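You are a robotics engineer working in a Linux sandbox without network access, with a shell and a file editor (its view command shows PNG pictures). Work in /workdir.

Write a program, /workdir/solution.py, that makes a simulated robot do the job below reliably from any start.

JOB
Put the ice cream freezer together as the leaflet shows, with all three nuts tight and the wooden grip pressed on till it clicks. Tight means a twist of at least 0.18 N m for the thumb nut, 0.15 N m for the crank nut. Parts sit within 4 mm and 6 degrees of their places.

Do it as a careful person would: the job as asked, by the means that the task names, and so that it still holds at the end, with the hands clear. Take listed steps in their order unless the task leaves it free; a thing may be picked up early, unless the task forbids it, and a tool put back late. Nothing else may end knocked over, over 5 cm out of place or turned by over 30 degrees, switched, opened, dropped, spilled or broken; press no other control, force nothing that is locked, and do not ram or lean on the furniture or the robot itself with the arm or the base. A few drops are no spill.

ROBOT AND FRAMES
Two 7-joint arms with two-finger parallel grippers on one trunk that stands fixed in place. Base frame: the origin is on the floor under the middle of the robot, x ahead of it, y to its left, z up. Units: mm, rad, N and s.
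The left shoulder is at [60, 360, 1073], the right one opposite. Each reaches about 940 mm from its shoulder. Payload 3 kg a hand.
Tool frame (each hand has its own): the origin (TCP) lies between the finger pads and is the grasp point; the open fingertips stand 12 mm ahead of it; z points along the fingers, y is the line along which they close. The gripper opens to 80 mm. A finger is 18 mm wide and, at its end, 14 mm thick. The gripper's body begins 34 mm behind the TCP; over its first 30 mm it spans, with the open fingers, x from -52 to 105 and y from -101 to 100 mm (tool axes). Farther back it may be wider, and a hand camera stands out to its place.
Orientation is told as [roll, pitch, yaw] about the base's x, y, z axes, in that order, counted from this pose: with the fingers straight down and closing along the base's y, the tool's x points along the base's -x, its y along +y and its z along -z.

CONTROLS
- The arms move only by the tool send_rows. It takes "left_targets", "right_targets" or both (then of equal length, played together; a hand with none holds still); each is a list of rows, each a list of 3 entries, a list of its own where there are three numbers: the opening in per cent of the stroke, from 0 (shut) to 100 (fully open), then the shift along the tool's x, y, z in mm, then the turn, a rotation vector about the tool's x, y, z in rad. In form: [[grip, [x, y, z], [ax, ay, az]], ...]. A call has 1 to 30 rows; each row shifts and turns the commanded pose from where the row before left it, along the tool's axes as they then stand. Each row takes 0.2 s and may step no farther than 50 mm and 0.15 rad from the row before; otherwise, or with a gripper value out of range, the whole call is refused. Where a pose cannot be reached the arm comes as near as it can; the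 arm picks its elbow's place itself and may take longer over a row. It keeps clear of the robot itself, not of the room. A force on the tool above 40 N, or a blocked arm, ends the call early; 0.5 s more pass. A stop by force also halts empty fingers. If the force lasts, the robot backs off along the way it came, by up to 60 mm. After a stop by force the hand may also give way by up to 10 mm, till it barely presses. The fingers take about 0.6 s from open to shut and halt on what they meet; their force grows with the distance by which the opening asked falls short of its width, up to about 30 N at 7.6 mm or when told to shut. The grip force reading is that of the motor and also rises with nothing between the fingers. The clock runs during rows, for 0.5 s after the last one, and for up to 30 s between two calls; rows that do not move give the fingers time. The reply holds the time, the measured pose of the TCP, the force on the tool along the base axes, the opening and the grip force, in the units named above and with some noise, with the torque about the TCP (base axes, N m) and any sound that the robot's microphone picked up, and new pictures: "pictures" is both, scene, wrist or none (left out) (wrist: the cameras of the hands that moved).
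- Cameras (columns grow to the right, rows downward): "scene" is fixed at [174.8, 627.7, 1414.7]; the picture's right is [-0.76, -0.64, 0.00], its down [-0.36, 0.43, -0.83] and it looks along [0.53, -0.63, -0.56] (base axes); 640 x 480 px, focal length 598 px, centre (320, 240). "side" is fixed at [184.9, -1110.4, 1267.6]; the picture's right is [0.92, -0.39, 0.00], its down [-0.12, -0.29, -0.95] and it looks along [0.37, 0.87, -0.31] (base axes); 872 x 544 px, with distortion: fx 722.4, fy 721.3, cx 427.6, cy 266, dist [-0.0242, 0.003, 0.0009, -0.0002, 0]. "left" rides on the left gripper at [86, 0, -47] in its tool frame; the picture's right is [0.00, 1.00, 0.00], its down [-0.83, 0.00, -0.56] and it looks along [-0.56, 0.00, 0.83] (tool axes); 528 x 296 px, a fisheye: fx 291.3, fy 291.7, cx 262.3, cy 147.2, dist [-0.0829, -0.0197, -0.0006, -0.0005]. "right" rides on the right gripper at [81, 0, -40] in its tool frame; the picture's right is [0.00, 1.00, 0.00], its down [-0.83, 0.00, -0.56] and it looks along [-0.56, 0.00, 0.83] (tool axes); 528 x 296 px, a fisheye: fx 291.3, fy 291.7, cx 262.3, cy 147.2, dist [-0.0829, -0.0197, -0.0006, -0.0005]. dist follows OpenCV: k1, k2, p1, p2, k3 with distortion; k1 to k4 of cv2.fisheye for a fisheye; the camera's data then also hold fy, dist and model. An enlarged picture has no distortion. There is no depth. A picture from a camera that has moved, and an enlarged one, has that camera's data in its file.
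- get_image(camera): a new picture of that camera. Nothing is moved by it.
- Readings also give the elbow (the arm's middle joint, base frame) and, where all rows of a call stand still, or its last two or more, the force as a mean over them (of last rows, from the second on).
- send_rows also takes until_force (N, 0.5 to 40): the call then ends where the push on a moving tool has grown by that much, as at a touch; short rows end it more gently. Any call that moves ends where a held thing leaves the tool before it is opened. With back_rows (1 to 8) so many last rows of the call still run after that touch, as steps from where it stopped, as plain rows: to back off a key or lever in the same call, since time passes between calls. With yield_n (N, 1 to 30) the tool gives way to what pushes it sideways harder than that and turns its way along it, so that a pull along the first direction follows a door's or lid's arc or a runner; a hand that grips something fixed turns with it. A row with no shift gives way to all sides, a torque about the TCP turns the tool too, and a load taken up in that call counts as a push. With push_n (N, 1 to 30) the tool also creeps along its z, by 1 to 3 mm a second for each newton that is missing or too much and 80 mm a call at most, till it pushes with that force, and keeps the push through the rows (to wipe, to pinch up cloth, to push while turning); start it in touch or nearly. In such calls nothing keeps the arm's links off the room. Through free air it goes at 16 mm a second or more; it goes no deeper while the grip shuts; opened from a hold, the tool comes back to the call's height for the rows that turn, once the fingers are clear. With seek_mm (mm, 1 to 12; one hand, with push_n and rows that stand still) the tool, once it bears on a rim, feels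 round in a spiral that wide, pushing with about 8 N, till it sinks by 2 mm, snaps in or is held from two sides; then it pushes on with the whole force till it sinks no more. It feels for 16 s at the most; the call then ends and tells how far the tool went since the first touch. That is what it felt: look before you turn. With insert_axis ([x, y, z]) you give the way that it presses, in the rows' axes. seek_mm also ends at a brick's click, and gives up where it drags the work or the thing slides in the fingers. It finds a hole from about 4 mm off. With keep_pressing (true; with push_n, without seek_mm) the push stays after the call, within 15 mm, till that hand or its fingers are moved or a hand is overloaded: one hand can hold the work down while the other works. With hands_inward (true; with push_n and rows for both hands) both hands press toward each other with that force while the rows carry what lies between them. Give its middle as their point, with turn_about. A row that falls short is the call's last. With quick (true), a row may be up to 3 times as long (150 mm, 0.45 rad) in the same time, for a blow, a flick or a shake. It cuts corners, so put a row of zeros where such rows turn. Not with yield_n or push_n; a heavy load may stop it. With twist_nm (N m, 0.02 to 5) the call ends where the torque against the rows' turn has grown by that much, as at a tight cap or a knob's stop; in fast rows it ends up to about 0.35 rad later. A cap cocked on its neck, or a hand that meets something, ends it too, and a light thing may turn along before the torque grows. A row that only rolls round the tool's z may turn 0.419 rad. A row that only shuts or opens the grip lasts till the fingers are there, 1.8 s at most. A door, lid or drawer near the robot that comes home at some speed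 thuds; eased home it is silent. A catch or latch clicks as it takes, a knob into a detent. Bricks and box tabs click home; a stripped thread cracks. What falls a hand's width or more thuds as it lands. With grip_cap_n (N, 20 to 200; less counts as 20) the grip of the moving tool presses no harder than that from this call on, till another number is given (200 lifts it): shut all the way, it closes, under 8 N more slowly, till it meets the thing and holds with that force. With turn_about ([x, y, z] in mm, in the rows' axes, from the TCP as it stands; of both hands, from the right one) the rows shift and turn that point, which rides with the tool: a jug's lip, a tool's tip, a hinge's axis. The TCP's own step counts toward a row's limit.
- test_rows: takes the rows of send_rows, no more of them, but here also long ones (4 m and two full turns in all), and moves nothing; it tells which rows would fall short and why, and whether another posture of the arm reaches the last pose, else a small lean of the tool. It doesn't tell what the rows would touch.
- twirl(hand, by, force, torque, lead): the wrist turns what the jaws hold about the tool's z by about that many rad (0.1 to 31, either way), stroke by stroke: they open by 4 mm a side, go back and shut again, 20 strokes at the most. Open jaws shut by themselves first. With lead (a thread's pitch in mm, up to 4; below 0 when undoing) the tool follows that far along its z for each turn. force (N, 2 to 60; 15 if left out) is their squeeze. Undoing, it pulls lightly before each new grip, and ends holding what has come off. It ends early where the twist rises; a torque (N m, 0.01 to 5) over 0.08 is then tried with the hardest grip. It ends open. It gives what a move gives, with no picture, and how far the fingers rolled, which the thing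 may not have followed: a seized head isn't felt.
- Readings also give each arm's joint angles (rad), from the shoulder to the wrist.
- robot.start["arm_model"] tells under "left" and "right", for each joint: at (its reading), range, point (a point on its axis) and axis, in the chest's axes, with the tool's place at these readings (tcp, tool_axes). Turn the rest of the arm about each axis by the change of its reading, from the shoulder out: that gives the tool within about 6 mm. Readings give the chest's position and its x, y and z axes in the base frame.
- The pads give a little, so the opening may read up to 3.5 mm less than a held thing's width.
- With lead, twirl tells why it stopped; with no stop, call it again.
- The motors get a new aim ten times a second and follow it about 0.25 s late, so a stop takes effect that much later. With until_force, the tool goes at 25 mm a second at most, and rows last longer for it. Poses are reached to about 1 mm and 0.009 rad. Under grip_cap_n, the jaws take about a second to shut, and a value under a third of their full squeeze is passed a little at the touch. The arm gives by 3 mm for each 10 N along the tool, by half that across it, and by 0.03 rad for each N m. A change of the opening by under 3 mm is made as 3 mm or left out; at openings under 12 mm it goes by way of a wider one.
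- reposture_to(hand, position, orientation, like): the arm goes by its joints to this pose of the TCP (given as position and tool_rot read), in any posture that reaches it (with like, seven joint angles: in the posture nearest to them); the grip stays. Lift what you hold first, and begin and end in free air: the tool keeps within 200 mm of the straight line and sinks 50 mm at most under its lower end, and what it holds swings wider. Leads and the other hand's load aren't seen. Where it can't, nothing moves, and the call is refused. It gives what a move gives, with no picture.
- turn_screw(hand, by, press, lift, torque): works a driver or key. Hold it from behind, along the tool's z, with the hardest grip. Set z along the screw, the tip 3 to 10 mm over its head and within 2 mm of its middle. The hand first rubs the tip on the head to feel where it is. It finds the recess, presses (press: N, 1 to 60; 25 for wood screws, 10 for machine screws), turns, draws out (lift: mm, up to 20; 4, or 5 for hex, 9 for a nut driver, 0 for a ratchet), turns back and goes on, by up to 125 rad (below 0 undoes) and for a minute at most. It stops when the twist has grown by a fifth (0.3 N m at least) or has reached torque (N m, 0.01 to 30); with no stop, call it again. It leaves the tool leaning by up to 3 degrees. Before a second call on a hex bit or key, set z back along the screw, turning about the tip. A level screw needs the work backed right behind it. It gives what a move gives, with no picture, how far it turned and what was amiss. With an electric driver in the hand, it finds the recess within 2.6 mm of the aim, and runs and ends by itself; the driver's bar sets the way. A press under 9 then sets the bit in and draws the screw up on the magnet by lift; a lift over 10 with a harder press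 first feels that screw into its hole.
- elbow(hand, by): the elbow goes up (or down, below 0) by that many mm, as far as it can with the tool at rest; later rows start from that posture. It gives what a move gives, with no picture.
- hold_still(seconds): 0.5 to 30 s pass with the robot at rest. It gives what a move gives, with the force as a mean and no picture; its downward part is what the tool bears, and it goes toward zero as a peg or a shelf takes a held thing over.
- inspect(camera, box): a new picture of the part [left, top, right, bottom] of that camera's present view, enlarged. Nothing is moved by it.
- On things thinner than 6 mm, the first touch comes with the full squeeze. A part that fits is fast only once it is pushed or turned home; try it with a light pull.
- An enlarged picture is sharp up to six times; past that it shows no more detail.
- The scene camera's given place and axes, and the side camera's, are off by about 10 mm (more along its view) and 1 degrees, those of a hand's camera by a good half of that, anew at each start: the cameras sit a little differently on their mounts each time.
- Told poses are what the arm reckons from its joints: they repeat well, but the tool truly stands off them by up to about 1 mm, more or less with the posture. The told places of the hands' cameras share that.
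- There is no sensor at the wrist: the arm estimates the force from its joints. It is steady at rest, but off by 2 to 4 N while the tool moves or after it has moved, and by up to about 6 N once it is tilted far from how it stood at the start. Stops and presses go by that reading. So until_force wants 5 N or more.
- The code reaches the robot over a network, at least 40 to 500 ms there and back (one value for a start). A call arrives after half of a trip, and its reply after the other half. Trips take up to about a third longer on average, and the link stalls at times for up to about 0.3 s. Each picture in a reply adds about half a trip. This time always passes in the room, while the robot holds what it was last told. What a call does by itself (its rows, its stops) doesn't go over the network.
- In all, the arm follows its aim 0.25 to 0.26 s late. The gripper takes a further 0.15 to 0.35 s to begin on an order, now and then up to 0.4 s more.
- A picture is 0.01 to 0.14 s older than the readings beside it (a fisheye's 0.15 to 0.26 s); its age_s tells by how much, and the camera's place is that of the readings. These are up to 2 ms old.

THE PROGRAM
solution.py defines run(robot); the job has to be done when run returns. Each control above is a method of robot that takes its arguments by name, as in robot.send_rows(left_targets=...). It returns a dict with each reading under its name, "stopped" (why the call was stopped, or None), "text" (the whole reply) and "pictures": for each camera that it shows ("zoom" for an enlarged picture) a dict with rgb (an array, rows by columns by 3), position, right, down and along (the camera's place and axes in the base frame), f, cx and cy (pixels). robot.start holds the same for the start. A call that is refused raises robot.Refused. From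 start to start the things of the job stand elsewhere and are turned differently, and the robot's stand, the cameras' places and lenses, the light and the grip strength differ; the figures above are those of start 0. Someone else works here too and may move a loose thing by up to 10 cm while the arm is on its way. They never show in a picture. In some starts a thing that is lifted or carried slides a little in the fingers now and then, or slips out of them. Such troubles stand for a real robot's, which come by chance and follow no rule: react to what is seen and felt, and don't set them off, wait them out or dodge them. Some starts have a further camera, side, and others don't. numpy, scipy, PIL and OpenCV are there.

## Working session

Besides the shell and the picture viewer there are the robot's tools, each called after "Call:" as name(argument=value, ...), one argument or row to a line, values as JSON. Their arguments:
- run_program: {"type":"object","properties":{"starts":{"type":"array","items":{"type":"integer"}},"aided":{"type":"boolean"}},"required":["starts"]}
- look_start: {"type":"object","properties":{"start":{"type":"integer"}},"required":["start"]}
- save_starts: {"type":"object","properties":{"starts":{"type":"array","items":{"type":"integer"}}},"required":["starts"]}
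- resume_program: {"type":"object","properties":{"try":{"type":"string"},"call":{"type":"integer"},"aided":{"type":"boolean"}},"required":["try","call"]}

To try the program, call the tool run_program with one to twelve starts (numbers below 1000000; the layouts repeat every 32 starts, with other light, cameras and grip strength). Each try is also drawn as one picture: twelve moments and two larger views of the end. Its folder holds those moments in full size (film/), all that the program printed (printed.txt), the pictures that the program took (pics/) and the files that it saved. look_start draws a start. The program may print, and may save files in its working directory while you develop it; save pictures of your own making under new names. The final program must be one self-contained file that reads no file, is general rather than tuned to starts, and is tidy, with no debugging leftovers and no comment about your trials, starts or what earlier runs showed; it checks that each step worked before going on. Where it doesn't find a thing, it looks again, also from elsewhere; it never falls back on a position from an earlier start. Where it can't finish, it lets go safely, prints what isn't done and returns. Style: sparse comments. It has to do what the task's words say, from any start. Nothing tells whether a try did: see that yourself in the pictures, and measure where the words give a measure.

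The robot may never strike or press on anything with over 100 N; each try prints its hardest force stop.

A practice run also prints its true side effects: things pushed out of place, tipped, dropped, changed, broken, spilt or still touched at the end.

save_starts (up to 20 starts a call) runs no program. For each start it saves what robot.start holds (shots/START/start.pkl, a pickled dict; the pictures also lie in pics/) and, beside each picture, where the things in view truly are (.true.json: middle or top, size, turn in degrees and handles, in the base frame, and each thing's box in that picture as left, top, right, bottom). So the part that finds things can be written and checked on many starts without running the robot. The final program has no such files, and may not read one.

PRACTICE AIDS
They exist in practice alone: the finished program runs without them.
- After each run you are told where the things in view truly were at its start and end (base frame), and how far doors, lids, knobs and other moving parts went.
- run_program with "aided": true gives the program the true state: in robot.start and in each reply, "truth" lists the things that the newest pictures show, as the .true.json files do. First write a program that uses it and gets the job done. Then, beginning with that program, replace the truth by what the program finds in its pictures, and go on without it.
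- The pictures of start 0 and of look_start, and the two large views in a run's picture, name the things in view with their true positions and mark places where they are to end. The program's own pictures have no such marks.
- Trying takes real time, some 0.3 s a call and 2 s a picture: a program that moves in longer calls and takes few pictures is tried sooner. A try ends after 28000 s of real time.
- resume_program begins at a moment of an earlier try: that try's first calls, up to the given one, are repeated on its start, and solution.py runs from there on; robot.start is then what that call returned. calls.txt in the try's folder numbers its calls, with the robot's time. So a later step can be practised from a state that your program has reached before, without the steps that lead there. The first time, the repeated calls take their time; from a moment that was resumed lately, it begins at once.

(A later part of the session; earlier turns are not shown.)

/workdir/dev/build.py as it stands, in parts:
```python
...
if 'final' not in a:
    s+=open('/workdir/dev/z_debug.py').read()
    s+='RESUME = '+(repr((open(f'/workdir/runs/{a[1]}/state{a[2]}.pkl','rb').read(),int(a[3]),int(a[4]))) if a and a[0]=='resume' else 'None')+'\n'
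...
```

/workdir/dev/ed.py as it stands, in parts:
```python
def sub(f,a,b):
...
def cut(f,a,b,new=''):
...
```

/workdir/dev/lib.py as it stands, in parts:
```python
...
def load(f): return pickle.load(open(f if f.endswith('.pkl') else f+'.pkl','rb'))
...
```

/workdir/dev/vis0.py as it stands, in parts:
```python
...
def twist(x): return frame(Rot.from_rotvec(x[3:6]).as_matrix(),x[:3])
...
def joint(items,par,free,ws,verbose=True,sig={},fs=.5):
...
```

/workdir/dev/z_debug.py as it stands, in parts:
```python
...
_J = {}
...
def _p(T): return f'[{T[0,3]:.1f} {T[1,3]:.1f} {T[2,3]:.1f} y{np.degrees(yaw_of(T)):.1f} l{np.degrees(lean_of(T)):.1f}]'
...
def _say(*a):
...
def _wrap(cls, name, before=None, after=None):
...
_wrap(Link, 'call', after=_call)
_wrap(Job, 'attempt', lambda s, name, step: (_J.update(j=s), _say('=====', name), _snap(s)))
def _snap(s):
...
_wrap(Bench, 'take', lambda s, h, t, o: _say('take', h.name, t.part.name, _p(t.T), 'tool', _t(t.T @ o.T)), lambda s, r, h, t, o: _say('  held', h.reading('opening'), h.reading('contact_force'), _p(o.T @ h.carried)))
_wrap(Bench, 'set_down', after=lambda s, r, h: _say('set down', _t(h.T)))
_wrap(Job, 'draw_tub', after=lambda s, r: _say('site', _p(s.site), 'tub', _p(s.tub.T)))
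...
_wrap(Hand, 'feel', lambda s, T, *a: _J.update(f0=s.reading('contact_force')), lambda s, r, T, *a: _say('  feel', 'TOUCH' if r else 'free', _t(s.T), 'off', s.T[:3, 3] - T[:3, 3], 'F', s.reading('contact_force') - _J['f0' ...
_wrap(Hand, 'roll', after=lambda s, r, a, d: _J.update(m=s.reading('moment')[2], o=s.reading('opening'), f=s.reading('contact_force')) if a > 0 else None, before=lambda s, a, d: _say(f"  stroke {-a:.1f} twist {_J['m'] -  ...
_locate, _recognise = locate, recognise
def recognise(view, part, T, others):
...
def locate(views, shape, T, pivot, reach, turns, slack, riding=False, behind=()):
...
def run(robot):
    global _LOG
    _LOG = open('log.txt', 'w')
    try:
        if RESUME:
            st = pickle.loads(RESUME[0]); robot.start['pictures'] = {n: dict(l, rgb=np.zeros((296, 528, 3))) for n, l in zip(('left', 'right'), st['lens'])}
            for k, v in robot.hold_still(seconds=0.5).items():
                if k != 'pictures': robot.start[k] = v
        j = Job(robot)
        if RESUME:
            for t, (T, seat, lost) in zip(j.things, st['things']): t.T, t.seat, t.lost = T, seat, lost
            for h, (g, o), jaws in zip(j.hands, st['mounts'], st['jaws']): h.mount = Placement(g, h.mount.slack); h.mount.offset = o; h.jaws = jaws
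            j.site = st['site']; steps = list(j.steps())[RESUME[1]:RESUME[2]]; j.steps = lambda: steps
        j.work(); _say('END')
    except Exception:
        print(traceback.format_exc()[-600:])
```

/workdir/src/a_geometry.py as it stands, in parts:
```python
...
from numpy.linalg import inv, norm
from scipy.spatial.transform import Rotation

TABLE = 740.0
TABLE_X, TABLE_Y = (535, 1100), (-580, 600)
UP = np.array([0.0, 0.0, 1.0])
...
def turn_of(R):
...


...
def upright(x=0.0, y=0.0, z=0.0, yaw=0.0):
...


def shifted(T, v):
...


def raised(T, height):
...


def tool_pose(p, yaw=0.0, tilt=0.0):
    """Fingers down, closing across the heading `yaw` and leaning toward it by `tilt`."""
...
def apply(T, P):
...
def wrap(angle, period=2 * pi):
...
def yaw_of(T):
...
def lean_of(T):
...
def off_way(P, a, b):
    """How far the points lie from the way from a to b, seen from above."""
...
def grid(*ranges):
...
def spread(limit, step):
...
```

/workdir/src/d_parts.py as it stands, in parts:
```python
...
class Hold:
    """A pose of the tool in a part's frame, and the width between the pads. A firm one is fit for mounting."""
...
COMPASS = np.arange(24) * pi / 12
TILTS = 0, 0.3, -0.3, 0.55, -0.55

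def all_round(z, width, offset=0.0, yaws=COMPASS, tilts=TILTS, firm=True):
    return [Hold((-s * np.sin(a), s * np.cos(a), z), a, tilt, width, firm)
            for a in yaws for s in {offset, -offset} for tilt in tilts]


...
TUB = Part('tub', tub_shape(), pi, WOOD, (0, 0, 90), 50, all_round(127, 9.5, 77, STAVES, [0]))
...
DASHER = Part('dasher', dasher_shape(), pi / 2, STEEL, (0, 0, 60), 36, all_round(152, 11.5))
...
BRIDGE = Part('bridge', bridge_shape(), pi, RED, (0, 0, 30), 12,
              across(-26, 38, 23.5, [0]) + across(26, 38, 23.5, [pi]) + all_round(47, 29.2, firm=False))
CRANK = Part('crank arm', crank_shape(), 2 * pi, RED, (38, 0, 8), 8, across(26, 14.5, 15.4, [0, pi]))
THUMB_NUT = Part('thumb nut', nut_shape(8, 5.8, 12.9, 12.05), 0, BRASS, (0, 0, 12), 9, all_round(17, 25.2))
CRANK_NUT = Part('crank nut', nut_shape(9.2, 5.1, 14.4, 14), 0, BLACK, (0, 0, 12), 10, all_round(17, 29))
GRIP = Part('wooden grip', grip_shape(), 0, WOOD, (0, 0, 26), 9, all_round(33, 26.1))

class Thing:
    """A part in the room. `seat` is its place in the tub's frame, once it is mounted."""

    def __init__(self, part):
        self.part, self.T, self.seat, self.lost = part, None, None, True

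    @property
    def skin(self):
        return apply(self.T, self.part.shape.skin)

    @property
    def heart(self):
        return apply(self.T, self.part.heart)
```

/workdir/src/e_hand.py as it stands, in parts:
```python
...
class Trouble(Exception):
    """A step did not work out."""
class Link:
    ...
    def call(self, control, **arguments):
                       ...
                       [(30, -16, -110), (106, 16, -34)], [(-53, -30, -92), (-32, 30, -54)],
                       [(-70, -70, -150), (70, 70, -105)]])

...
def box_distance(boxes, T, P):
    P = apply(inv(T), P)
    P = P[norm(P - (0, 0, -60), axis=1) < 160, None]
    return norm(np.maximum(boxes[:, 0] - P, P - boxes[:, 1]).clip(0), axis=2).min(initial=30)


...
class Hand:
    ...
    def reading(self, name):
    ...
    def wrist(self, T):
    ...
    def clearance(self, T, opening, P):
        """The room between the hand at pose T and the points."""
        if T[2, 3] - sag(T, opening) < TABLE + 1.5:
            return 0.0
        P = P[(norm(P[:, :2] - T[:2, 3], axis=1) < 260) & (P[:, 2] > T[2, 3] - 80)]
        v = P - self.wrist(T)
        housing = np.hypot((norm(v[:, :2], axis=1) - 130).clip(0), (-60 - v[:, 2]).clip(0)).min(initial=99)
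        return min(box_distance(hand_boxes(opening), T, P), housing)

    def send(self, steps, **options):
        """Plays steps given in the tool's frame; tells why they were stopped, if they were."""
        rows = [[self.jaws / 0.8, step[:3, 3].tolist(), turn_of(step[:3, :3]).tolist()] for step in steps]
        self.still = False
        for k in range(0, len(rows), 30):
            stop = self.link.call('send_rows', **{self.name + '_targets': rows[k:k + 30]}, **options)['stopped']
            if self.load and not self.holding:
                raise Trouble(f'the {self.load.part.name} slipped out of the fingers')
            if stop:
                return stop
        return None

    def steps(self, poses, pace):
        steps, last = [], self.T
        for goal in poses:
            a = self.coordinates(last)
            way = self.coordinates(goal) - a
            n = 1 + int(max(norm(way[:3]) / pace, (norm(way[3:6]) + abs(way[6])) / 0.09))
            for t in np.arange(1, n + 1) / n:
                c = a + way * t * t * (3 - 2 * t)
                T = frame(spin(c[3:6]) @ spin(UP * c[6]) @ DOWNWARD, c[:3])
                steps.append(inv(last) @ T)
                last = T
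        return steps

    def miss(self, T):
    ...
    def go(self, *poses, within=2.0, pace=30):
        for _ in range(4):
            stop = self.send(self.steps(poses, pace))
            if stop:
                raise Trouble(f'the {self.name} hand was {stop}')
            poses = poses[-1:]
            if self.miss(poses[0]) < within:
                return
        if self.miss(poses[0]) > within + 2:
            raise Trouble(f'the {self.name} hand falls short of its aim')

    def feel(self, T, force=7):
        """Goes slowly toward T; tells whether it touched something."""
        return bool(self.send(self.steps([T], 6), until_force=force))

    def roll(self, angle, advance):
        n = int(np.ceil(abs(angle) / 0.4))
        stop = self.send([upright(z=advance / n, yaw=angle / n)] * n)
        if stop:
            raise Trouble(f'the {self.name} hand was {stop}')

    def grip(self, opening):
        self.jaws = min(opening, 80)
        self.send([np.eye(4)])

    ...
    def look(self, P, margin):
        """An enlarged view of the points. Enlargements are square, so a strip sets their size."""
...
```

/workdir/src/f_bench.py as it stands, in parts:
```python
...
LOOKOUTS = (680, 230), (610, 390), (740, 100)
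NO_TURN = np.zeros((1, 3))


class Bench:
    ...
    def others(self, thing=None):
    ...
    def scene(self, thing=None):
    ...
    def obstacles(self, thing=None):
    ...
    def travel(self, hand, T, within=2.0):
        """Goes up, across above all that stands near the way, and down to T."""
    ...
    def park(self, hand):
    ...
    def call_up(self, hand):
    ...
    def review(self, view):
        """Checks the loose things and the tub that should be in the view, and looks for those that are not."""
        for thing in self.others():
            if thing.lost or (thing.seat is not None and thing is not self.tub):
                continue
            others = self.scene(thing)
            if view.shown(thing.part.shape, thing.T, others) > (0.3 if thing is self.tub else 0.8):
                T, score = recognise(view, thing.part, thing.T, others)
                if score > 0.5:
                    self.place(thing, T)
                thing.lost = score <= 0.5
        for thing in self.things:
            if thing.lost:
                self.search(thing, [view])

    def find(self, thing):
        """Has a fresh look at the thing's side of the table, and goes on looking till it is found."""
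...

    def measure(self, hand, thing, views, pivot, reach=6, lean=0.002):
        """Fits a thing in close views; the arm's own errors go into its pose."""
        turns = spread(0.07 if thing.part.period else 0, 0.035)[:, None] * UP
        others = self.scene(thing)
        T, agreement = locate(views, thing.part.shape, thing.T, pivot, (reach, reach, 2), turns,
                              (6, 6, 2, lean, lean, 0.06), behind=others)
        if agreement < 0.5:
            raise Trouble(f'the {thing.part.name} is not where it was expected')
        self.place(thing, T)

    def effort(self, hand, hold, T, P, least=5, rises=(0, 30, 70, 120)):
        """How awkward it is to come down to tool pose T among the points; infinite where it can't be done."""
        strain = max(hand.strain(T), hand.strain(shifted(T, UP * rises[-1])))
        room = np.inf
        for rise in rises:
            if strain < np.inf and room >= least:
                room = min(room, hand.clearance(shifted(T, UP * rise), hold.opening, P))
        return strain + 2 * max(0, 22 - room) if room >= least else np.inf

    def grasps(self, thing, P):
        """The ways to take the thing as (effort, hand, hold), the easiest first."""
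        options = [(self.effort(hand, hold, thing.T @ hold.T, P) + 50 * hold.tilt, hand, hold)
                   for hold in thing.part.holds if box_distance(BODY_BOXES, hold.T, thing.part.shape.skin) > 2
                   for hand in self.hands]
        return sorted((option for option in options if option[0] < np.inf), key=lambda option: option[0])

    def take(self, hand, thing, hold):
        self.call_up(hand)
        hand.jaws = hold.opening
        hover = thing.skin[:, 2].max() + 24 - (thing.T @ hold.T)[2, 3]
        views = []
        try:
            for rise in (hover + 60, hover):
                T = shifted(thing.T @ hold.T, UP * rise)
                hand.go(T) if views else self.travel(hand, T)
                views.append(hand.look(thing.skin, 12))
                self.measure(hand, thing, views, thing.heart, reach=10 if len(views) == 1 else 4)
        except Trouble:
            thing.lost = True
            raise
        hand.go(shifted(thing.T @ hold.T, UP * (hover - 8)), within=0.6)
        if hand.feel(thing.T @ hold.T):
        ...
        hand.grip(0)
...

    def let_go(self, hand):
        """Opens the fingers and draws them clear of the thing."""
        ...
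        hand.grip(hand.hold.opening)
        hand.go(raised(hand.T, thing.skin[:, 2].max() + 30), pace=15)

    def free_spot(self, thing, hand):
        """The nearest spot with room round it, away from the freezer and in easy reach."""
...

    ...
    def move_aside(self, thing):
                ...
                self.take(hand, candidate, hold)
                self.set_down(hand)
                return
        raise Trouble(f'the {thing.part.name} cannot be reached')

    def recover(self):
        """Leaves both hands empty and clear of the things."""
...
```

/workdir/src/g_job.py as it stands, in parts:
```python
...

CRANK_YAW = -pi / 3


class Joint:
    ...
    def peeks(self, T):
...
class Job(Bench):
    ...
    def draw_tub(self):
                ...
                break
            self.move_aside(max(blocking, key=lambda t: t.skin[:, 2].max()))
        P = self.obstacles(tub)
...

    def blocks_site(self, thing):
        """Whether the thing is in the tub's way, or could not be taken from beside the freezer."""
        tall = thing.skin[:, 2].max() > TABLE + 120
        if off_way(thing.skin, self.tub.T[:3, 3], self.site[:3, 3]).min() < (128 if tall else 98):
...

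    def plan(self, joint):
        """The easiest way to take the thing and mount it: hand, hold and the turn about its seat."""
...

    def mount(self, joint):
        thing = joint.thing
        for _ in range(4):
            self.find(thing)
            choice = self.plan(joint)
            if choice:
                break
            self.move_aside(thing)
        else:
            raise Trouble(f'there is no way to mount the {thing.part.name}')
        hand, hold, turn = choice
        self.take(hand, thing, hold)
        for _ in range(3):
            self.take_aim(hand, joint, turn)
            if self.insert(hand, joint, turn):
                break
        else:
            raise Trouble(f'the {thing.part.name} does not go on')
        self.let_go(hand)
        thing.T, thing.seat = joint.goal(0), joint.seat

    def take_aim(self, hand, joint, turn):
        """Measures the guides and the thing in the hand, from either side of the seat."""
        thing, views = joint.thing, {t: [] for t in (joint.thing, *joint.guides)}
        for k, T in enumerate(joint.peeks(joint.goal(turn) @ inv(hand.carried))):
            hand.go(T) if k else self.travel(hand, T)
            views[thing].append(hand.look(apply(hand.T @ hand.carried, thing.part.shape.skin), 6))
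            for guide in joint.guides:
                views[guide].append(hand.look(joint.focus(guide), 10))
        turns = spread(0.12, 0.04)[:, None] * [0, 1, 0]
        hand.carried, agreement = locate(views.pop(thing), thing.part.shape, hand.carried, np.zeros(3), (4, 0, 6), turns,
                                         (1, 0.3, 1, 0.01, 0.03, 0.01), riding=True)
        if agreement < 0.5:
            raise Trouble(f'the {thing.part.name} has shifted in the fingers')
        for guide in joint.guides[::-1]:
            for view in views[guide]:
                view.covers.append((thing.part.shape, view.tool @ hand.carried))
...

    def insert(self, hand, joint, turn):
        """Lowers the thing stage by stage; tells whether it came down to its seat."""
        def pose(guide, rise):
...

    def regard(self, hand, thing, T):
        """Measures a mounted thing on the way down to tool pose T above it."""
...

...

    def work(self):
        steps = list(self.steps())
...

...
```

```bash
cd /workdir; sed -n '/mounting the dasher/,$p' runs/024_start0/log.txt | cut -c1-170 | head -90
```

```text
166 c84 ===== mounting the dasher
172 c87 take left dasher [626.5 167.1 739.9 y0.9 l0.0] tool [626.4 167.1 891.9 y-74.1 l0.0]
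180 c90   fit7 dasher agree 0.89 shift [ 0.41 -0.   -0.6 ] turn [ 0.1   0.05 -0.67]
183 c93   fit8 dasher agree 0.90 shift [-0.07  0.49  0.58] turn [0.13 0.04 0.06]
189 c98   feel free [626.3 167.2 892.1 y-74.5 l0.2] off [-0.57 -0.04  0.24] F [ 0.6  0.3 -0.2] o 27.9
191 c100   held 11.4 [ 0.5 -0.9  2.9] [0.1 -0.3 -0.1 y0.2 l0.2]
199 c108   fit9 dasher (held) agree 0.88 shift [-0.47  0.37 -0.3 ] turn [-0.    0.58 -0.01]
199 c108   fit10 can agree 0.99 shift [-0.48 -0.02  0.11] turn [0.02 0.04 0.24]
199 c108   in hand [0.2 0.8 0.2 y0.2 l0.4] goals [686.8 -1.9 763.5 y45.7 l0.0]
208 c114   feel free [686.5 -2.2 975.4 y-29.2 l0.5] off [ 0.1  -0.4   0.05] F [2.  0.1 0. ] o 11.4
211 c115   feel free [686.4 -2.5 915.0 y-29.7 l0.6] off [ 0.   -0.7   3.65] F [-1.8  0.2  5.7] o 11.4
215 c118 ===== mounting the lid
219 c121 take left lid [791.8 348.4 740.0 y-0.0 l0.0] tool [791.8 348.4 772.0 y-45.0 l0.0]
229 c124   fit11 lid agree 0.87 shift [-0.07  0.34  0.51] turn [-0.02 -0.01 -0.  ]
232 c127   fit12 lid agree 0.89 shift [-0.01  0.04  0.13] turn [-0.02 -0.01 -2.03]
234 c129   feel free [791.5 348.8 772.4 y-47.2 l0.3] off [-0.22  0.   -0.22] F [-1.8 -0.9  0.5] o 45.0
237 c131   held 29.1 [-3.2 -0.8  1. ] [-0.3 0.3 0.6 y0.2 l0.2]
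245 c141   fit13 lid (held) agree 0.96 shift [-0.54  0.06  0.17] turn [ 0.08 -0.14  0.  ]
245 c141   fit14 can agree 0.99 shift [-0.31  0.13 -0.03] turn [0.   0.01 0.01]
245 c141   fit15 dasher agree 0.89 shift [-0.12 -0.98  0.09] turn [-0.03  0.07 -0.46]
245 c141   in hand [0.1 -0.1 0.4 y0.2 l0.3] goals [686.8 -2.8 870.6 y0.7 l0.0] [686.8 -1.8 870.5 y0.7 l0.0]
254 c147   feel free [686.6 -2.8 942.4 y-44.7 l0.3] off [-0.16  0.09  0.25] F [-3.5 -0.3 -0.3] o 29.1
255 c148   feel free [686.9 -2.9 921.1 y-44.1 l0.2] off [ 0.18 -1.09 -0.93] F [-0.4 -0.2  0. ] o 29.1
256 c149   feel free [686.3 -1.6 912.8 y-44.6 l0.3] off [-0.42  0.21  0.77] F [ 1.9 -1.1  1.2] o 29.1
259 c151 ===== mounting the bridge
267 c155 take right bridge [800.0 -265.1 740.0 y-89.8 l0.0] tool [800.1 -291.0 778.0 y90.2 l17.2]
276 c158   fit16 bridge agree 0.91 shift [-0.63 -0.59  0.58] turn [ 0.    0.01 -0.  ]
279 c161   fit17 bridge agree 0.90 shift [ 0.1   0.09 -0.05] turn [0.04 0.01 0.04]
284 c166   feel free [800.0 -291.4 778.8 y90.5 l17.3] off [0.39 0.16 0.26] F [ 2.7 -0.2  0.1] o 39.9
288 c171   held 23.7 [-0.2 -1.  -1.4] [0.1 -0.0 0.0 y-0.1 l0.2]
298 c182   fit18 bridge (held) agree 0.91 shift [ 0.45 -0.01 -0.23] turn [-0.01 -0.57 -0.32]
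298 c182   fit19 tub agree 0.92 shift [ 0.39 -0.64  0.2 ] turn [-0.02 -0.01  0.09]
298 c182   fit20 dasher agree 0.89 shift [-0.32 -0.4   0.19] turn [ 0.05 -0.02 -1.45]
298 c182   in hand [0.2 -0.1 0.3 y0.2 l0.6] goals [688.5 -3.2 876.1 y-74.4 l0.0] [689.6 -2.0 875.7 y-74.4 l0.0]
306 c188   feel free [695.6 -27.4 945.4 y105.6 l16.8] off [0.1  0.23 0.43] F [0.2 0.6 1.8] o 23.7
306 c189   feel free [696.7 -26.4 941.9 y105.6 l16.8] off [0.09 0.01 0.32] F [-0.4 -0.2 -0.4] o 23.7
309 c190   feel TOUCH [696.4 -26.5 913.5 y105.2 l17.0] off [-0.21 -0.09  3.92] F [-0.7  0.2  0.7] o 23.7
311 c192 ===== mounting the thumb nut
318 c195 take right thumb nut [580.6 -217.2 740.0 y0.0 l0.0] tool [580.6 -217.2 757.0 y60.0 l0.0]
328 c198   fit21 thumb nut agree 0.96 shift [ 0.02 -0.49  0.77] turn [ 0.02 -0.   -0.  ]
330 c201   fit22 thumb nut agree 0.91 shift [-0.02 -0.01  0.04] turn [0.03 0.01 0.15]
335 c205   feel free [581.2 -218.2 757.3 y60.3 l0.1] off [ 0.56 -0.54 -0.5 ] F [-0.5 -0.1  1.2] o 41.7
339 c210   held 24.6 [-0.4 -0.4 -1.9] [0.0 0.0 0.6 y0.0 l0.3]
347 c218   fit23 thumb nut (held) agree 0.94 shift [ 0.52  0.13 -0.25] turn [-0. -0. -0.]
347 c218   fit24 tub agree 0.96 shift [ 0.31 -0.32 -0.21] turn [-0.01  0.06  0.2 ]
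347 c218   in hand [-0.4 -0.4 0.8 y0.0 l0.3] goals [716.6 -100.1 888.4 y45.7 l0.0]
354 c224   feel TOUCH [716.9 -99.6 904.9 y105.8 l0.3] off [0.43 0.01 4.31] F [ 0.  -0.9  1.6] o 24.6
356 c226 ===== tightening the thumb nut
361 c232   fit25 thumb nut agree 0.93 shift [ 0.43  1.13 -0.32] turn [ 0.02 -0.    2.5 ]
369 c237   feel free [717.2 -98.4 902.0 y168.6 l0.0] off [ 0.21  0.55 -0.12] F [-0.4  0.2  1.3] o 33.6
374 c241   stroke 2.2 twist -0.05 o 24.9 [ 0.8 -0.3 -0.2]
382 c247   stroke 2.2 twist -0.04 o 25.2 [1.1 2.5 2.3]
389 c253   stroke 2.2 twist -0.01 o 25.2 [ 0.9 -2.3  0. ]
396 c258   stroke 2.2 twist -0.01 o 24.9 [ 0.3 -0.4  0.2]
403 c264   stroke 2.2 twist 0.04 o 24.9 [ 0.5 -0.3  0. ]
411 c270   stroke 2.2 twist -0.02 o 25.2 [-0.1  0.1  0.1]
418 c276   stroke 2.2 twist 0.01 o 25.2 [0.9 0.8 0. ]
426 c281   stroke 2.2 twist -0.06 o 25.2 [2.7 0.  2.6]
434 c289   stroke 2.2 twist -0.01 o 24.6 [-0.9 -1.7  0.7]
443 c296   stroke 2.2 twist -0.04 o 24.6 [ 0.4 -0.1 -0.1]
451 c303   stroke 2.2 twist 0.01 o 25.2 [-0.1 -0.1  0.5]
459 c309   stroke 2.2 twist -0.02 o 25.2 [-0.1  0.   0. ]
466 c314   stroke 2.2 twist -0.03 o 24.9 [-1.  -1.1  0.1]
473 c319   stroke 2.2 twist -0.02 o 24.6 [ 2.7 -1.1 -1.2]
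481 c325   stroke 2.2 twist -0.02 o 24.6 [0.6 0.  0. ]
489 c332   stroke 2.2 twist 0.02 o 24.9 [ 0.  -0.1  0. ]
496 c337   stroke 2.2 twist 0.02 o 25.2 [-0.1  0.4  0. ]
503 c342   stroke 2.2 twist -0.06 o 24.6 [0.3 0.5 0.4]
510 c347   stroke 2.2 twist 0.02 o 24.9 [-1.6  0.8 -0.7]
517 c352   stroke 2.2 twist 0.12 o 25.2 [-2.4  0.7  0.5]
524 c357   stroke 0.8 twist 0.09 o 25.2 [-2.9 -0.9  0.8]
532 c365   stroke 0.8 twist 0.03 o 25.2 [-2.5 -0.4  0.9]
539 c370   stroke 2.2 twist 0.16 o 25.2 [-0.2  2.6  0.1]
549 c378   stroke 0.8 twist 0.07 o 24.9 [-1.   0.2  0. ]
558 c386   stroke 2.2 twist 0.23 o 25.2 [-0.5  1.7  1.2]
566 c392   stroke 0.8 twist 0.16 o 24.6 [-2.2 -1.3  1.1]
573 c399   stroke 0.8 twist -0.03 o 24.6 [-0.9 -0.7  0.9]
580 c404   stroke 2.2 twist 0.10 o 24.9 [-1.7  1.7 -0.7]
590 c412   stroke 0.8 twist -0.11 o 24.9 [-1.6 -1.2  0.9]
598 c418   stroke 2.2 twist 0.21 o 24.6 [-3.3  0.5 -1. ]
605 c423   stroke 0.8 twist 0.05 o 25.2 [ 1.3  0.  -0.2]
615 c431   stroke 2.2 twist 0.19 o 24.9 [0.6 0.4 0.8]
623 c438   stroke 0.8 twist 0.06 o 25.2 [-2.3 -0.4  0.9]
631 c444   stroke 2.2 twist 0.03 o 24.9 [-0.7  1.2  0.1]
633 c445 !!! While tightening the thumb nut: the thumb nut does not get tight.
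645 c455   fit26 thumb nut agree 0.86 shift [ 3.29  2.79 -4.95] turn [-0.01  0.01 -0.04]
653 c460   feel free [721.3 -95.7 897.2 y169.2 l0.4] off [1.02 0.47 0.04] F [-0.3 -0.6 -0.1] o 33.9
657 c463    STOP stopped in row 6 (right hand): the held thing left the tool; the commanded pose is now the measured one
657 c463 !!! While tightening the thumb nut: the right hand was stopped in row 6 (right hand): the held thing left the tool; the commanded pose is now the measured one.
669 c473   fit27 thumb nut agree 0.36 shift [ 6.61 -5.64 -2.6 ] turn [0. 0. 0.]
```

```bash
cd /workdir; for s in 0 2 3 5; do ls -l --time-style=full-iso runs/024_start$s/fit001.jpg runs/024_start$s/log.txt runs/024_start$s/film.png | awk '{printf "%s ", $7}'; echo; done; for s in 2 3; do grep -E "=====|take|in hand|TOUCH|site|set down|!!!" runs/024_start$s/log.txt | cut -c1-140 | head -42; done
```

```text
00:00:00.000000000 16:23:56.629935318 16:43:09.019394573 
00:00:00.000000000 16:24:00.586908593 17:05:52.099333359 
00:00:00.000000000 16:24:07.464771297 16:47:08.075383838 
00:00:00.000000000 16:24:06.183998018 16:24:31.771506110 
0 c0 ===== finding the parts
80 c29 ===== drawing the tub within reach
93 c34 take left tub [769.3 4.4 740.0 y-83.3 l0.0] tool [692.5 10.5 867.0 y-94.6 l0.0]
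123 c50 site [670.0 50.0 740.0 y-66.1 l0.0] tub [671.1 49.6 740.0 y-66.7 l0.0]
123 c50 ===== mounting the can
129 c53 take left can [808.9 243.8 739.9 y0.0 l0.0] tool [774.2 223.8 852.9 y-60.0 l0.0]
158 c75   in hand [-0.4 -0.6 0.0 y-0.1 l0.1] goals [669.1 48.2 761.0 y-6.8 l0.0]
168 c81   feel TOUCH [632.9 33.2 873.8 y-66.8 l0.1] off [-0.19  0.28  3.78] F [-2.   0.6  1.6] o 3.8
170 c83 ===== mounting the dasher
176 c86 take left dasher [641.9 251.2 740.0 y-6.3 l0.0] tool [641.9 251.2 892.0 y-51.3 l0.0]
202 c106   in hand [-1.3 0.5 1.0 y-0.2 l0.7] goals [669.1 48.7 763.8 y-36.0 l0.0]
216 c113   feel TOUCH [668.5 48.0 914.4 y-80.7 l0.9] off [-0.39 -0.95  3.61] F [-1.2 -0.6  2.7] o 11.5
218 c115 ===== mounting the lid
225 c118 take left lid [728.0 412.8 740.1 y-0.0 l0.0] tool [728.0 412.8 772.1 y-45.0 l0.0]
257 c142   in hand [-0.3 0.5 -0.1 y-0.0 l0.3] goals [667.3 49.4 870.7 y-21.8 l0.0] [668.7 49.0 870.6 y-21.8 l0.0]
271 c152 ===== mounting the bridge
279 c156 take right bridge [850.0 -298.5 740.0 y72.1 l0.0] tool [842.0 -323.2 778.0 y72.1 l17.2]
305 c177   in hand [0.8 0.2 0.5 y0.1 l0.4] goals [667.1 47.5 875.6 y112.7 l0.0] [668.8 46.8 875.4 y112.7 l0.0]
316 c184   feel TOUCH [679.8 22.1 913.2 y112.5 l16.7] off [ 0.63 -0.29  4.14] F [-0.3 -0.1  3.9] o 23.8
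319 c186 ===== mounting the thumb nut
326 c189 take right thumb nut [616.3 -121.7 740.0 y0.0 l0.0] tool [616.3 -121.7 757.0 y60.0 l0.0]
354 c209   in hand [0.1 0.3 0.3 y0.0 l0.2] goals [708.2 -47.0 888.1 y52.6 l0.0]
362 c215   feel TOUCH [708.8 -47.3 905.0 y112.4 l0.4] off [ 0.34 -0.07  4.22] F [ 0.2 -0.9  0.5] o 25.2
364 c217 ===== tightening the thumb nut
655 c440 !!! While tightening the thumb nut: the thumb nut does not get tight.
945 c658 !!! While tightening the thumb nut: the thumb nut does not get tight.
1178 c833 !!! While tightening the thumb nut: the right hand was stopped in row 5 (right hand): the held thing left the tool; the commanded 
1189 c843 !!! While tightening the thumb nut: the thumb nut is not where it was expected.
1194 c847 !!! Not done: tightening the thumb nut, mounting the thumb nut, tightening the thumb nut, mounting the crank arm, mounting the cra
0 c0 ===== finding the parts
81 c29 ===== drawing the tub within reach
100 c37 take left dasher [631.4 142.9 739.9 y39.1 l0.0] tool [631.3 142.9 891.9 y-65.9 l0.0]
128 c54   feel TOUCH [605.0 283.9 891.4 y-66.3 l0.3] off [ 0.3  -1.01  7.4 ] F [-0.2  0.4  0.6] o 11.2
130 c56 set down [604.5 284.6 951.3 y-66.3 l0.3]
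139 c60 take right thumb nut [639.5 -146.0 740.0 y0.0 l0.0] tool [639.5 -146.0 757.0 y120.0 l0.0]
165 c75   feel TOUCH [590.7 -180.5 757.8 y122.5 l0.3] off [ 0.72 -0.44  8.44] F [0.2 0.  3.3] o 25.2
168 c77 set down [589.6 -179.6 786.4 y122.6 l0.3]
168 c77 take left tub [815.5 35.2 740.3 y-95.3 l0.0] tool [741.7 57.2 867.3 y-106.6 l0.0]
199 c93 site [690.0 20.0 740.0 y-78.2 l0.0] tub [690.6 19.8 740.0 y-78.5 l0.0]
199 c93 ===== mounting the can
206 c96 take left can [845.6 258.5 740.0 y0.0 l0.0] tool [805.6 258.5 853.0 y-90.0 l0.0]
239 c120   in hand [-1.4 0.9 -0.0 y-0.3 l0.4] goals [688.0 19.6 760.2 y11.6 l0.0]
248 c126   feel TOUCH [649.4 11.1 873.8 y-78.3 l0.5] off [-0.21  0.06  4.84] F [-1.1 -0.7  1.5] o 3.6
251 c128 ===== mounting the dasher
257 c131 take left dasher [604.4 285.1 740.0 y38.9 l0.0] tool [604.3 285.1 892.0 y-36.1 l0.0]
284 c152   in hand [-0.5 0.7 1.3 y-0.2 l0.3] goals [688.3 18.5 764.3 y41.9 l0.0]
301 c162 ===== mounting the lid
306 c165 take left lid [807.8 394.6 740.2 y-0.0 l0.0] tool [807.8 394.6 772.2 y-45.0 l0.0]
337 c190   in hand [-0.6 0.6 0.6 y0.4 l0.3] goals [689.9 17.9 870.9 y-3.3 l0.0] [688.3 19.0 871.0 y-3.3 l0.0]
351 c200 ===== mounting the bridge
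364 c207 take right bridge [856.2 -276.2 740.0 y-79.5 l0.0] tool [856.2 -276.2 787.0 y-19.5 l17.2]
386 c220   feel TOUCH [785.3 -480.2 788.5 y-19.3 l17.2] off [ 0.44 -0.26  9.04] F [-0.8 -0.5  0.6] o 29.5
388 c222 set down [784.3 -479.3 812.6 y-19.2 l17.2]
393 c225 take right bridge [784.4 -480.7 740.0 y-79.6 l0.0] tool [779.8 -455.1 778.0 y-79.6 l17.2]
430 c249   in hand [-0.0 0.1 0.7 y-0.0 l0.2] goals [688.2 18.0 875.9 y101.7 l0.0] [687.1 19.9 875.5 y101.7 l0.0]
442 c257   feel TOUCH [693.2 -4.9 912.9 y102.0 l17.2] off [0.85 0.64 4.08] F [ 1.  -0.3  1.1] o 23.8
444 c259 ===== mounting the thumb nut
451 c262 take right thumb nut [590.1 -180.1 740.0 y2.7 l0.0] tool [590.1 -180.1 757.0 y92.7 l0.0]
481 c284   in hand [-0.0 -0.3 0.2 y0.2 l0.1] goals [707.5 -79.7 888.4 y11.9 l0.0]
489 c290   feel TOUCH [707.6 -79.8 905.5 y101.4 l0.2] off [ 0.07 -0.34  4.26] F [1.5 0.6 2.4] o 25.2
492 c292 ===== tightening the thumb nut
775 c516 !!! While tightening the thumb nut: the right hand was stopped in row 6 (right hand): the held thing left the tool; the commanded p
788 c526 !!! While tightening the thumb nut: the thumb nut is not where it was expected.
797 c536 !!! While tightening the thumb nut: the thumb nut is not where it was expected.
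807 c546 !!! While tightening the thumb nut: the thumb nut is not where it was expected.
812 c550 !!! Not done: tightening the thumb nut, mounting the thumb nut, tightening the thumb nut, mounting the crank arm, mounting the cran
```

```bash
cd /workdir/dev; python3 - <<'EOF'
from ed import *
sub('a_geometry.py','from scipy.spatial.transform','from scipy.spatial import cKDTree\nfrom scipy.spatial.transform')
sub('e_hand.py','[(-70, -70, -150), (70, 70, -105)]','[(-88, -50, -150), (50, 50, -105)], [(-50, -50, -260), (50, 50, -150)]')
sub('e_hand.py','P = P[norm(P - (0, 0, -60), axis=1) < 160, None]','P = P[norm(P[:, :2], axis=1) < 136, None]')
sub('e_hand.py','''        v = P - self.wrist(T)
        housing = np.hypot((norm(v[:, :2], axis=1) - 130).clip(0), (-60 - v[:, 2]).clip(0)).min(initial=99)
''','''        v = P - self.wrist(T)
        axle = np.cross(T[:3, 2], self.wrist(T) - T[:3, 3]) / 88
        housing = norm(v - (v @ axle).clip(-85, 85)[:, None] * axle, axis=1).min(initial=99) - 62
''')
cut('e_hand.py','    def send(self','    def steps(self','''    def rows(self, steps):
        return [[self.jaws / 0.8, step[:3, 3].tolist(), turn_of(step[:3, :3]).tolist()] for step in steps]

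    def send(self, rows, **options):
        """Tells whether the rows were stopped, which is trouble unless the options ask for it."""
        self.still = False
        for k in range(0, len(rows), 30):
            stop = self.link.call('send_rows', **{self.name + '_targets': rows[k:k + 30]}, **options)['stopped']
            if self.load and not self.holding:
                raise Trouble(f'the {self.load.part.name} slipped out of the fingers')
            if stop and not options:
                raise Trouble(stop)
            if stop:
                return True
        return False

''')
sub('e_hand.py','def steps(self, poses, pace):','def route(self, poses, pace):')
sub('e_hand.py','        return steps\n','        return self.rows(steps)\n')
sub('e_hand.py','''            stop = self.send(self.steps(poses, pace))
            if stop:
                raise Trouble(f'the {self.name} hand was {stop}')
''','''            self.send(self.route(poses, pace))
''')
sub('e_hand.py','bool(self.send(self.steps([T], 6), until_force=force))','self.send(self.route([T], 6), until_force=force)')
cut('e_hand.py','    def roll(self','    @property\n    def holding','''    def twist(self, opening, angle):
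        """Rows that set the fingers and then follow a thread of 1 mm pitch through the angle."""
        self.jaws, n = opening, 1 + int(abs(angle) / 0.4)
        return self.rows([np.eye(4)] + [upright(z=angle / (2 * pi * n), yaw=angle / n)] * n)

    def grip(self, opening):
        self.jaws = min(opening, 80)
        self.send(self.rows([np.eye(4)]))

''')
sub('d_parts.py','''def all_round(z, width, offset=0.0, yaws=COMPASS, tilts=TILTS, firm=True):
    return [Hold((-s * np.sin(a), s * np.cos(a), z), a, tilt, width, firm)''','''def all_round(z, width, offset=0.0, yaws=COMPASS, tilts=TILTS, firm=TILTS):
    return [Hold((-s * np.sin(a), s * np.cos(a), z), a, tilt, width, tilt in firm)''')
sub('d_parts.py','firm=False','firm=[]')
sub('d_parts.py','all_round(17, 25.2)','all_round(17, 25.2, firm=[0])')
sub('d_parts.py','all_round(17, 29)','all_round(17, 29, firm=[0])')
sub('d_parts.py','all_round(33, 26.1)','all_round(33, 26.1, firm=[0])')
sub('d_parts.py','''    @property
    def heart''','''    @property
    def top(self):
        return self.skin[:, 2].max()

    @property
    def on_table(self):
        return self.skin[:, 2].min() < TABLE + 10

    @property
    def heart''')
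sub('f_bench.py',"if thing.lost or (thing.seat is not None and thing is not self.tub):","if thing.lost or not thing.on_table:")
sub('f_bench.py',"Checks the loose things and the tub that should be in the view, and looks for those that are not.","Checks the things on the table that the view should show, and looks for those that are lost.")
sub('f_bench.py',"NO_TURN = np.zeros((1, 3))\n","")
sub('f_bench.py',"def grasps(self, thing, P):","def grasps(self, thing, P, least=5):")
sub('f_bench.py',"thing.T @ hold.T, P) + 50","thing.T @ hold.T, P, least) + 50")
sub('f_bench.py',"thing.skin[:, 2].max() + 24","thing.top + 24")
sub('f_bench.py',"thing.skin[:, 2].max() + 30","thing.top + 30")
cut('f_bench.py','    def free_spot','    def recover','''    def free_places(self, thing, hand):
        """Poses on the table with room round them, off the tub's way and in easy reach, the best first."""
        places = grid(np.arange(580, 861, 12), np.arange(-500, 501, 12), spread(pi / 2, pi / 6))
        places = places[norm(places[:, :2] - hand.shoulder[:2], axis=1) < 740]
        plan = (thing.skin - thing.heart)[::1 + len(thing.skin) // 60] @ [1, 1j, 0]
        P = (places @ [1, 1j, 0])[:, None] + np.exp(1j * places[:, 2:]) * plan
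        P = np.stack([P.real, P.imag], axis=-1)
        site = self.tub.T if self.site is None else self.site
        room = np.minimum(off_way(P, self.tub.T[:3, 3], site[:3, 3]) - 175, P[..., 0] - TABLE_X[0] - 25)
        for other in self.others(thing):
            margin = 50 if max(thing.top, other.top) > TABLE + 60 else 20
            room = np.minimum(room, cKDTree(other.skin[:, :2]).query(P)[0] - margin)
        room = room.min(1)
        cost = norm(places[:, :2] - thing.heart[:2], axis=1) + 20 * abs(places[:, 2]) - 5 * room.clip(0, 25)
        centred = upright(*-thing.part.heart[:2])
        return [upright(x, y, TABLE, yaw_of(thing.T) + turn) @ centred
                for x, y, turn in places[room > 0][np.argsort(cost[room > 0])[:100]]]

    def free_place(self, thing, hand, hold):
        P = self.obstacles(thing)
        return next((T for T in self.free_places(thing, hand) if self.effort(hand, hold, T @ hold.T, P, 10) < 30), None)

    def set_down(self, hand, place):
        thing, T = hand.load, place @ inv(hand.carried)
        self.travel(hand, shifted(T, UP * 12))
        hand.feel(shifted(T, UP * -6), 6)
        self.let_go(hand)
        thing.T = upright(*thing.T[:2, 3], TABLE, yaw_of(thing.T))

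    def move_aside(self, thing):
        """Carries the thing to a free place, or else a neighbour that is in the way."""
        self.find(thing)
        loose = [t for t in self.others() if t.seat is None and not t.lost]
        for candidate in sorted(loose, key=lambda t: norm((t.heart - thing.heart)[:2]))[:4]:
            for _, hand, hold in self.grasps(candidate, self.obstacles(candidate))[:12:3]:
                place = self.free_place(candidate, hand, hold)
                if place is not None:
                    self.take(hand, candidate, hold)
                    self.set_down(hand, place)
                    return
        raise Trouble(f'the {thing.part.name} cannot be moved')

''')
sub('f_bench.py','''                self.set_down(hand)
                continue''','''                place = self.free_place(hand.load, hand, hand.hold)
                self.set_down(hand, hand.load.T if place is None else place)
                continue''')
sub('g_job.py',"key=lambda t: t.skin[:, 2].max()","key=lambda t: t.top")
cut('g_job.py','        tall = thing.skin','    def plan(self','''        tall = thing.top > TABLE + 120
        if off_way(thing.skin, self.tub.T[:3, 3], self.site[:3, 3]).min() < (128 if tall else 98):
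            return True
        if norm((thing.heart - self.site[:3, 3])[:2]) > 250 or thing in (self.can, self.bridge):
            return False
        freezer = [TUB.shape.skin] + ([] if tall else [BRIDGE.shape.skin + 135 * UP, DASHER.shape.skin + 23 * UP])
        return not any(hold.firm for _, _, hold in self.grasps(thing, apply(self.site, np.vstack(freezer)), 12))

''')
cut('g_job.py','    def mount(self','    def take_aim','''    def mount(self, joint):
        thing = joint.thing
        for _ in range(4):
            if thing.lost or thing.on_table:
                self.find(thing)
            choice = self.plan(joint)
            if choice:
                break
            self.move_aside(thing)
        else:
            raise Trouble(f'there is no way to mount the {thing.part.name}')
        hand, hold, turn = choice
        self.take(hand, thing, hold)
        for _ in range(3):
            self.take_aim(hand, joint, turn)
            if self.insert(hand, joint, turn):
                break
        else:
            raise Trouble(f'the {thing.part.name} does not go on')
        self.let_go(hand)
        self.confirm(hand, joint, turn)

    def confirm(self, hand, joint, turn):
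        thing, goal = joint.thing, joint.goal(0)
        thing.T, views = goal, []
        P = thing.skin[thing.skin[:, 2] > thing.top - 45]
        for T in joint.peeks(joint.goal(turn) @ hand.hold.T):
            hand.go(raised(hand.T, T[2, 3]), T)
            views.append(hand.look(P, 10))
        self.measure(hand, thing, views, P.mean(0), rise=8, lean=0.1 if thing in (self.lid, self.crank) else 0.002)
        error = (thing.T - goal)[:3, 3]
        if norm(error[:2]) > 3.5 or abs(error[2]) > 3 or lean_of(thing.T) > (0.2 if thing is self.crank else 0.06):
            raise Trouble(f'the {thing.part.name} does not sit properly')
        thing.seat = joint.seat

''')
cut('f_bench.py','    def measure(self','    def effort','''    def measure(self, hand, thing, views, pivot, reach=6, rise=2, lean=0.002):
        """Fits a thing in close views; the arm's own errors go into its pose."""
        turns = [UP * a + thing.T[:3, 1] * b for a in spread(0.07 * bool(thing.part.period), 0.035)
                 for b in spread(0.12 * (lean > 0.05), 0.06)]
        T, agreement = locate(views, thing.part.shape, thing.T, pivot, (reach, reach, rise), turns,
                              (reach, reach, rise, lean, lean, 0.06), behind=self.scene(thing))
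        if agreement < 0.5:
            thing.lost = thing.seat is None
            raise Trouble(f'the {thing.part.name} is not where it was expected')
        self.place(thing, T)

''')
cut('f_bench.py','''        try:
            for rise in (hover''','        hand.go(shifted(thing.T @ hold.T, UP * (hover - 8))','''        for rise in (hover + 60, hover):
            T = shifted(thing.T @ hold.T, UP * rise)
            hand.go(T) if views else self.travel(hand, T)
            views.append(hand.look(thing.skin, 12))
            self.measure(hand, thing, views, thing.heart, reach=10 if len(views) == 1 else 4)
''')
cut('g_job.py','    def regard(self','    def work(self','''    def regard(self, hand, thing, T, **slack):
        """Measures a mounted thing on the way down to tool pose T."""
        views = []
        for rise in (90, 35):
            hand.go(shifted(T, UP * rise)) if views else self.travel(hand, shifted(T, UP * rise))
            views.append(hand.look(thing.skin, 10))
        self.measure(hand, thing, views, thing.heart, **slack)

    def screw(self, hand, nut, yaw, sweep, twist):
        """Turns the nut down in strokes round the tool's yaw, till it takes well over the twist."""
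        hand.hold = nut.part.holds[0]
        hand.jaws = opening = hand.hold.width + 9
        self.regard(hand, nut, tool_pose(nut.T[:3, 3] + 17 * UP, yaw), rise=6)
        seated = self.tub.T[2, 3] + nut.seat[2, 3] - THREAD
        free_strokes = int((nut.T[2, 3] - seated - 1.5) * 2 * pi / sweep)
        T = tool_pose(nut.T[:3, 3] + 14.5 * UP, yaw + sweep / 2)
        hand.go(shifted(T, UP * 24), within=0.5)
        if hand.feel(T):
            raise Trouble(f'something is in the way of the fingers at the {nut.part.name}')
        hand.go(T, within=0.6)
        hand.send(hand.twist(0, sweep))
        if not hand.holding:
            raise Trouble(f'the fingers missed the {nut.part.name}')
        for _ in range(min(free_strokes, int(5 * 2 * pi / sweep)) // 2):
            hand.send((hand.twist(opening, -sweep) + hand.twist(0, sweep)) * 2)
        felt = [0.0]
        while np.mean(felt[-2:]) < twist + 0.07:
            if len(felt) > 36:
                raise Trouble(f'the {nut.part.name} does not get tight')
            if len(felt) > 1:
                stroke = 0.6 if felt[-1] > 0.13 else sweep
                hand.send(hand.twist(opening, -stroke) + hand.twist(0, stroke))
            felt.append(hand.let_twist_go(opening))
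        hand.go(shifted(hand.T, UP * 50), pace=15)
        nut.T[2, 3] = seated

    def tighten(self, nut, hand, yaw, sweep, twist, lever, width):
        """The other hand stands round the lever like a fork, so that nothing turns along with the nut."""
        fork = self.left if hand is self.right else self.right
        x, y, _ = self.tub.T[:3, 3] - lever
        T = tool_pose(lever, np.arctan2(y, x), 0.85)
        back = shifted(T, -45 * T[:3, 2])
        self.call_up(fork)
        fork.jaws = width + 20
        self.travel(fork, back, within=0.8)
        try:
            if fork.feel(T):
                raise Trouble(f'something is in the way of the {fork.name} fingers')
            fork.grip(width + 4)
            self.screw(hand, nut, yaw, sweep, twist)
        finally:
            fork.grip(width + 20)
            fork.go(back, pace=10)
        self.park(hand)

    def tighten_thumb_nut(self, nut):
        x, y, _ = (self.tub.T - nut.T)[:3, 3]
        ear = apply(self.tub.T, (-1.04 * nut.seat[0, 3], 0, 134))
        self.tighten(nut, self.left if y < 0 else self.right, np.arctan2(y, x), 2.2, 0.18, ear, 28)

    def regard_crank(self):
        self.call_up(self.right)
        self.right.jaws = 60
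        T = tool_pose(apply(self.crank.T, (50, 0, 60)), yaw_of(self.crank.T) + pi)
        self.regard(self.right, self.crank, T, reach=10, rise=6, lean=0.1)

    def tighten_crank_nut(self):
        self.regard_crank()
        crank, nut = self.crank, self.crank_nut
        self.tighten(nut, self.left, yaw_of(crank.T), 1.6, 0.15, apply(crank.T, (80, 0, 9)), 25)
        crank.T = upright(*nut.T[:3, 3] - 12 * UP, yaw_of(crank.T))
        self.regard_crank()

    def press_grip(self):
        hand, grip, yaw = self.right, self.grip, yaw_of(self.crank.T) + pi
        self.call_up(hand)
        hand.jaws = 40
        self.regard(hand, grip, tool_pose(grip.T[:3, 3] + 35 * UP, yaw))
        hand.grip(0)
        T = tool_pose(apply(grip.T, (0, 0, 54)), yaw)
        hand.go(shifted(T, UP * 8), within=0.5)
        self.link.heard, free = '', hand.reading('contact_force')[2]
        hand.feel(shifted(T, UP * -10), 6)
        for _ in range(25):
            hand.send(hand.rows([upright(z=1)] * 2 + [np.eye(4)] * 2))
            if hand.reading('contact_force')[2] - free > (24 if self.link.heard else 33):
                break
        else:
            raise Trouble('the wooden grip does not bear a press')
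        hand.go(shifted(T, UP * 40), pace=10)

    def set_crank(self):
        """Leads the crank by its wooden grip to where the leaflet shows it."""
        hand, crank = self.right, self.crank
        self.find(self.tub)
        for _ in range(3):
            self.regard_crank()
            error = wrap(yaw_of(self.tub.T) + CRANK_YAW - yaw_of(crank.T))
            if abs(error) < 0.04:
                return
            hub, hold = upright(*crank.T[:3, 3], yaw_of(crank.T)), tool_pose((80, 0, 47), pi)
            hand.jaws = 44
            hand.go(shifted(hub @ hold, UP * 30), within=0.8)
            if hand.feel(hub @ hold):
                raise Trouble('something is in the way of the fingers at the wooden grip')
            hand.grip(28)
            hand.go(hub @ upright(yaw=error + 0.01 * np.sign(error)) @ hold, pace=5, within=1)
            hand.grip(44)
            hand.go(shifted(hand.T, UP * 40))
            crank.T = hub @ upright(yaw=error)
            self.grip.T = crank.T @ upright(80, z=12)
        raise Trouble('the crank does not stay where it is led')

''')
sub('g_job.py','CRANK_YAW = -pi / 3\n','CRANK_YAW = -pi / 3\nTHREAD = 6\n')
sub('e_hand.py','    def grip(self, opening):','''    def let_twist_go(self, opening):
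        """Opens the fingers; gives the twist that they bore."""
        loaded = self.reading('moment')[2]
        self.grip(opening)
        return loaded - self.reading('moment')[2]

    def grip(self, opening):''')
z='/workdir/dev/z_debug.py'
cut(z,"_wrap(Hand, 'roll'","_locate, _rec","""_wrap(Hand, 'let_twist_go', lambda s, o: _J.update(o=s.reading('opening'), f=s.reading('contact_force')), lambda s, r, o: _say(f"  twist {r:.2f} o {_J['o']}", _J['f'] - s.reading('contact_force')))
_wrap(Job, 'confirm', after=lambda s, r, h, j, turn: _say('  confirmed', (j.thing.T - j.goal(0))[:3, 3], _p(j.thing.T)))
_wrap(Job, 'press_grip', after=lambda s, r: _say('  pressed', s.link.heard))
""")
sub(z,"after=lambda s, r, h: _say('set down'","after=lambda s, r, h, p: _say('set down'")
sub(z,"_say('=====', name)","_say('=====', name, time.strftime('%H:%M:%S'), round(time.process_time()))")
sub(z,"    _LOG = open('log.txt', 'w')","    _LOG = open('log.txt', 'w'); _J['t0'] = time.time()")
EOF
python3 build.py; ls ../runs/024_start0/state*; grep -c . ../runs/024_start0/calls.txt; sed -n '225,228p' ../runs/024_start0/calls.txt | cut -c1-150
```

```text
1432 lines
../runs/024_start0/state0.pkl
../runs/024_start0/state118.pkl
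../runs/024_start0/state151.pkl
../runs/024_start0/state192.pkl
../runs/024_start0/state226.pkl
../runs/024_start0/state30.pkl
../runs/024_start0/state53.pkl
../runs/024_start0/state84.pkl
488
225 355.5 s send_rows
226 356.4 s send_rows
227 357.8 s send_rows
228 358.9 s hold_still
```

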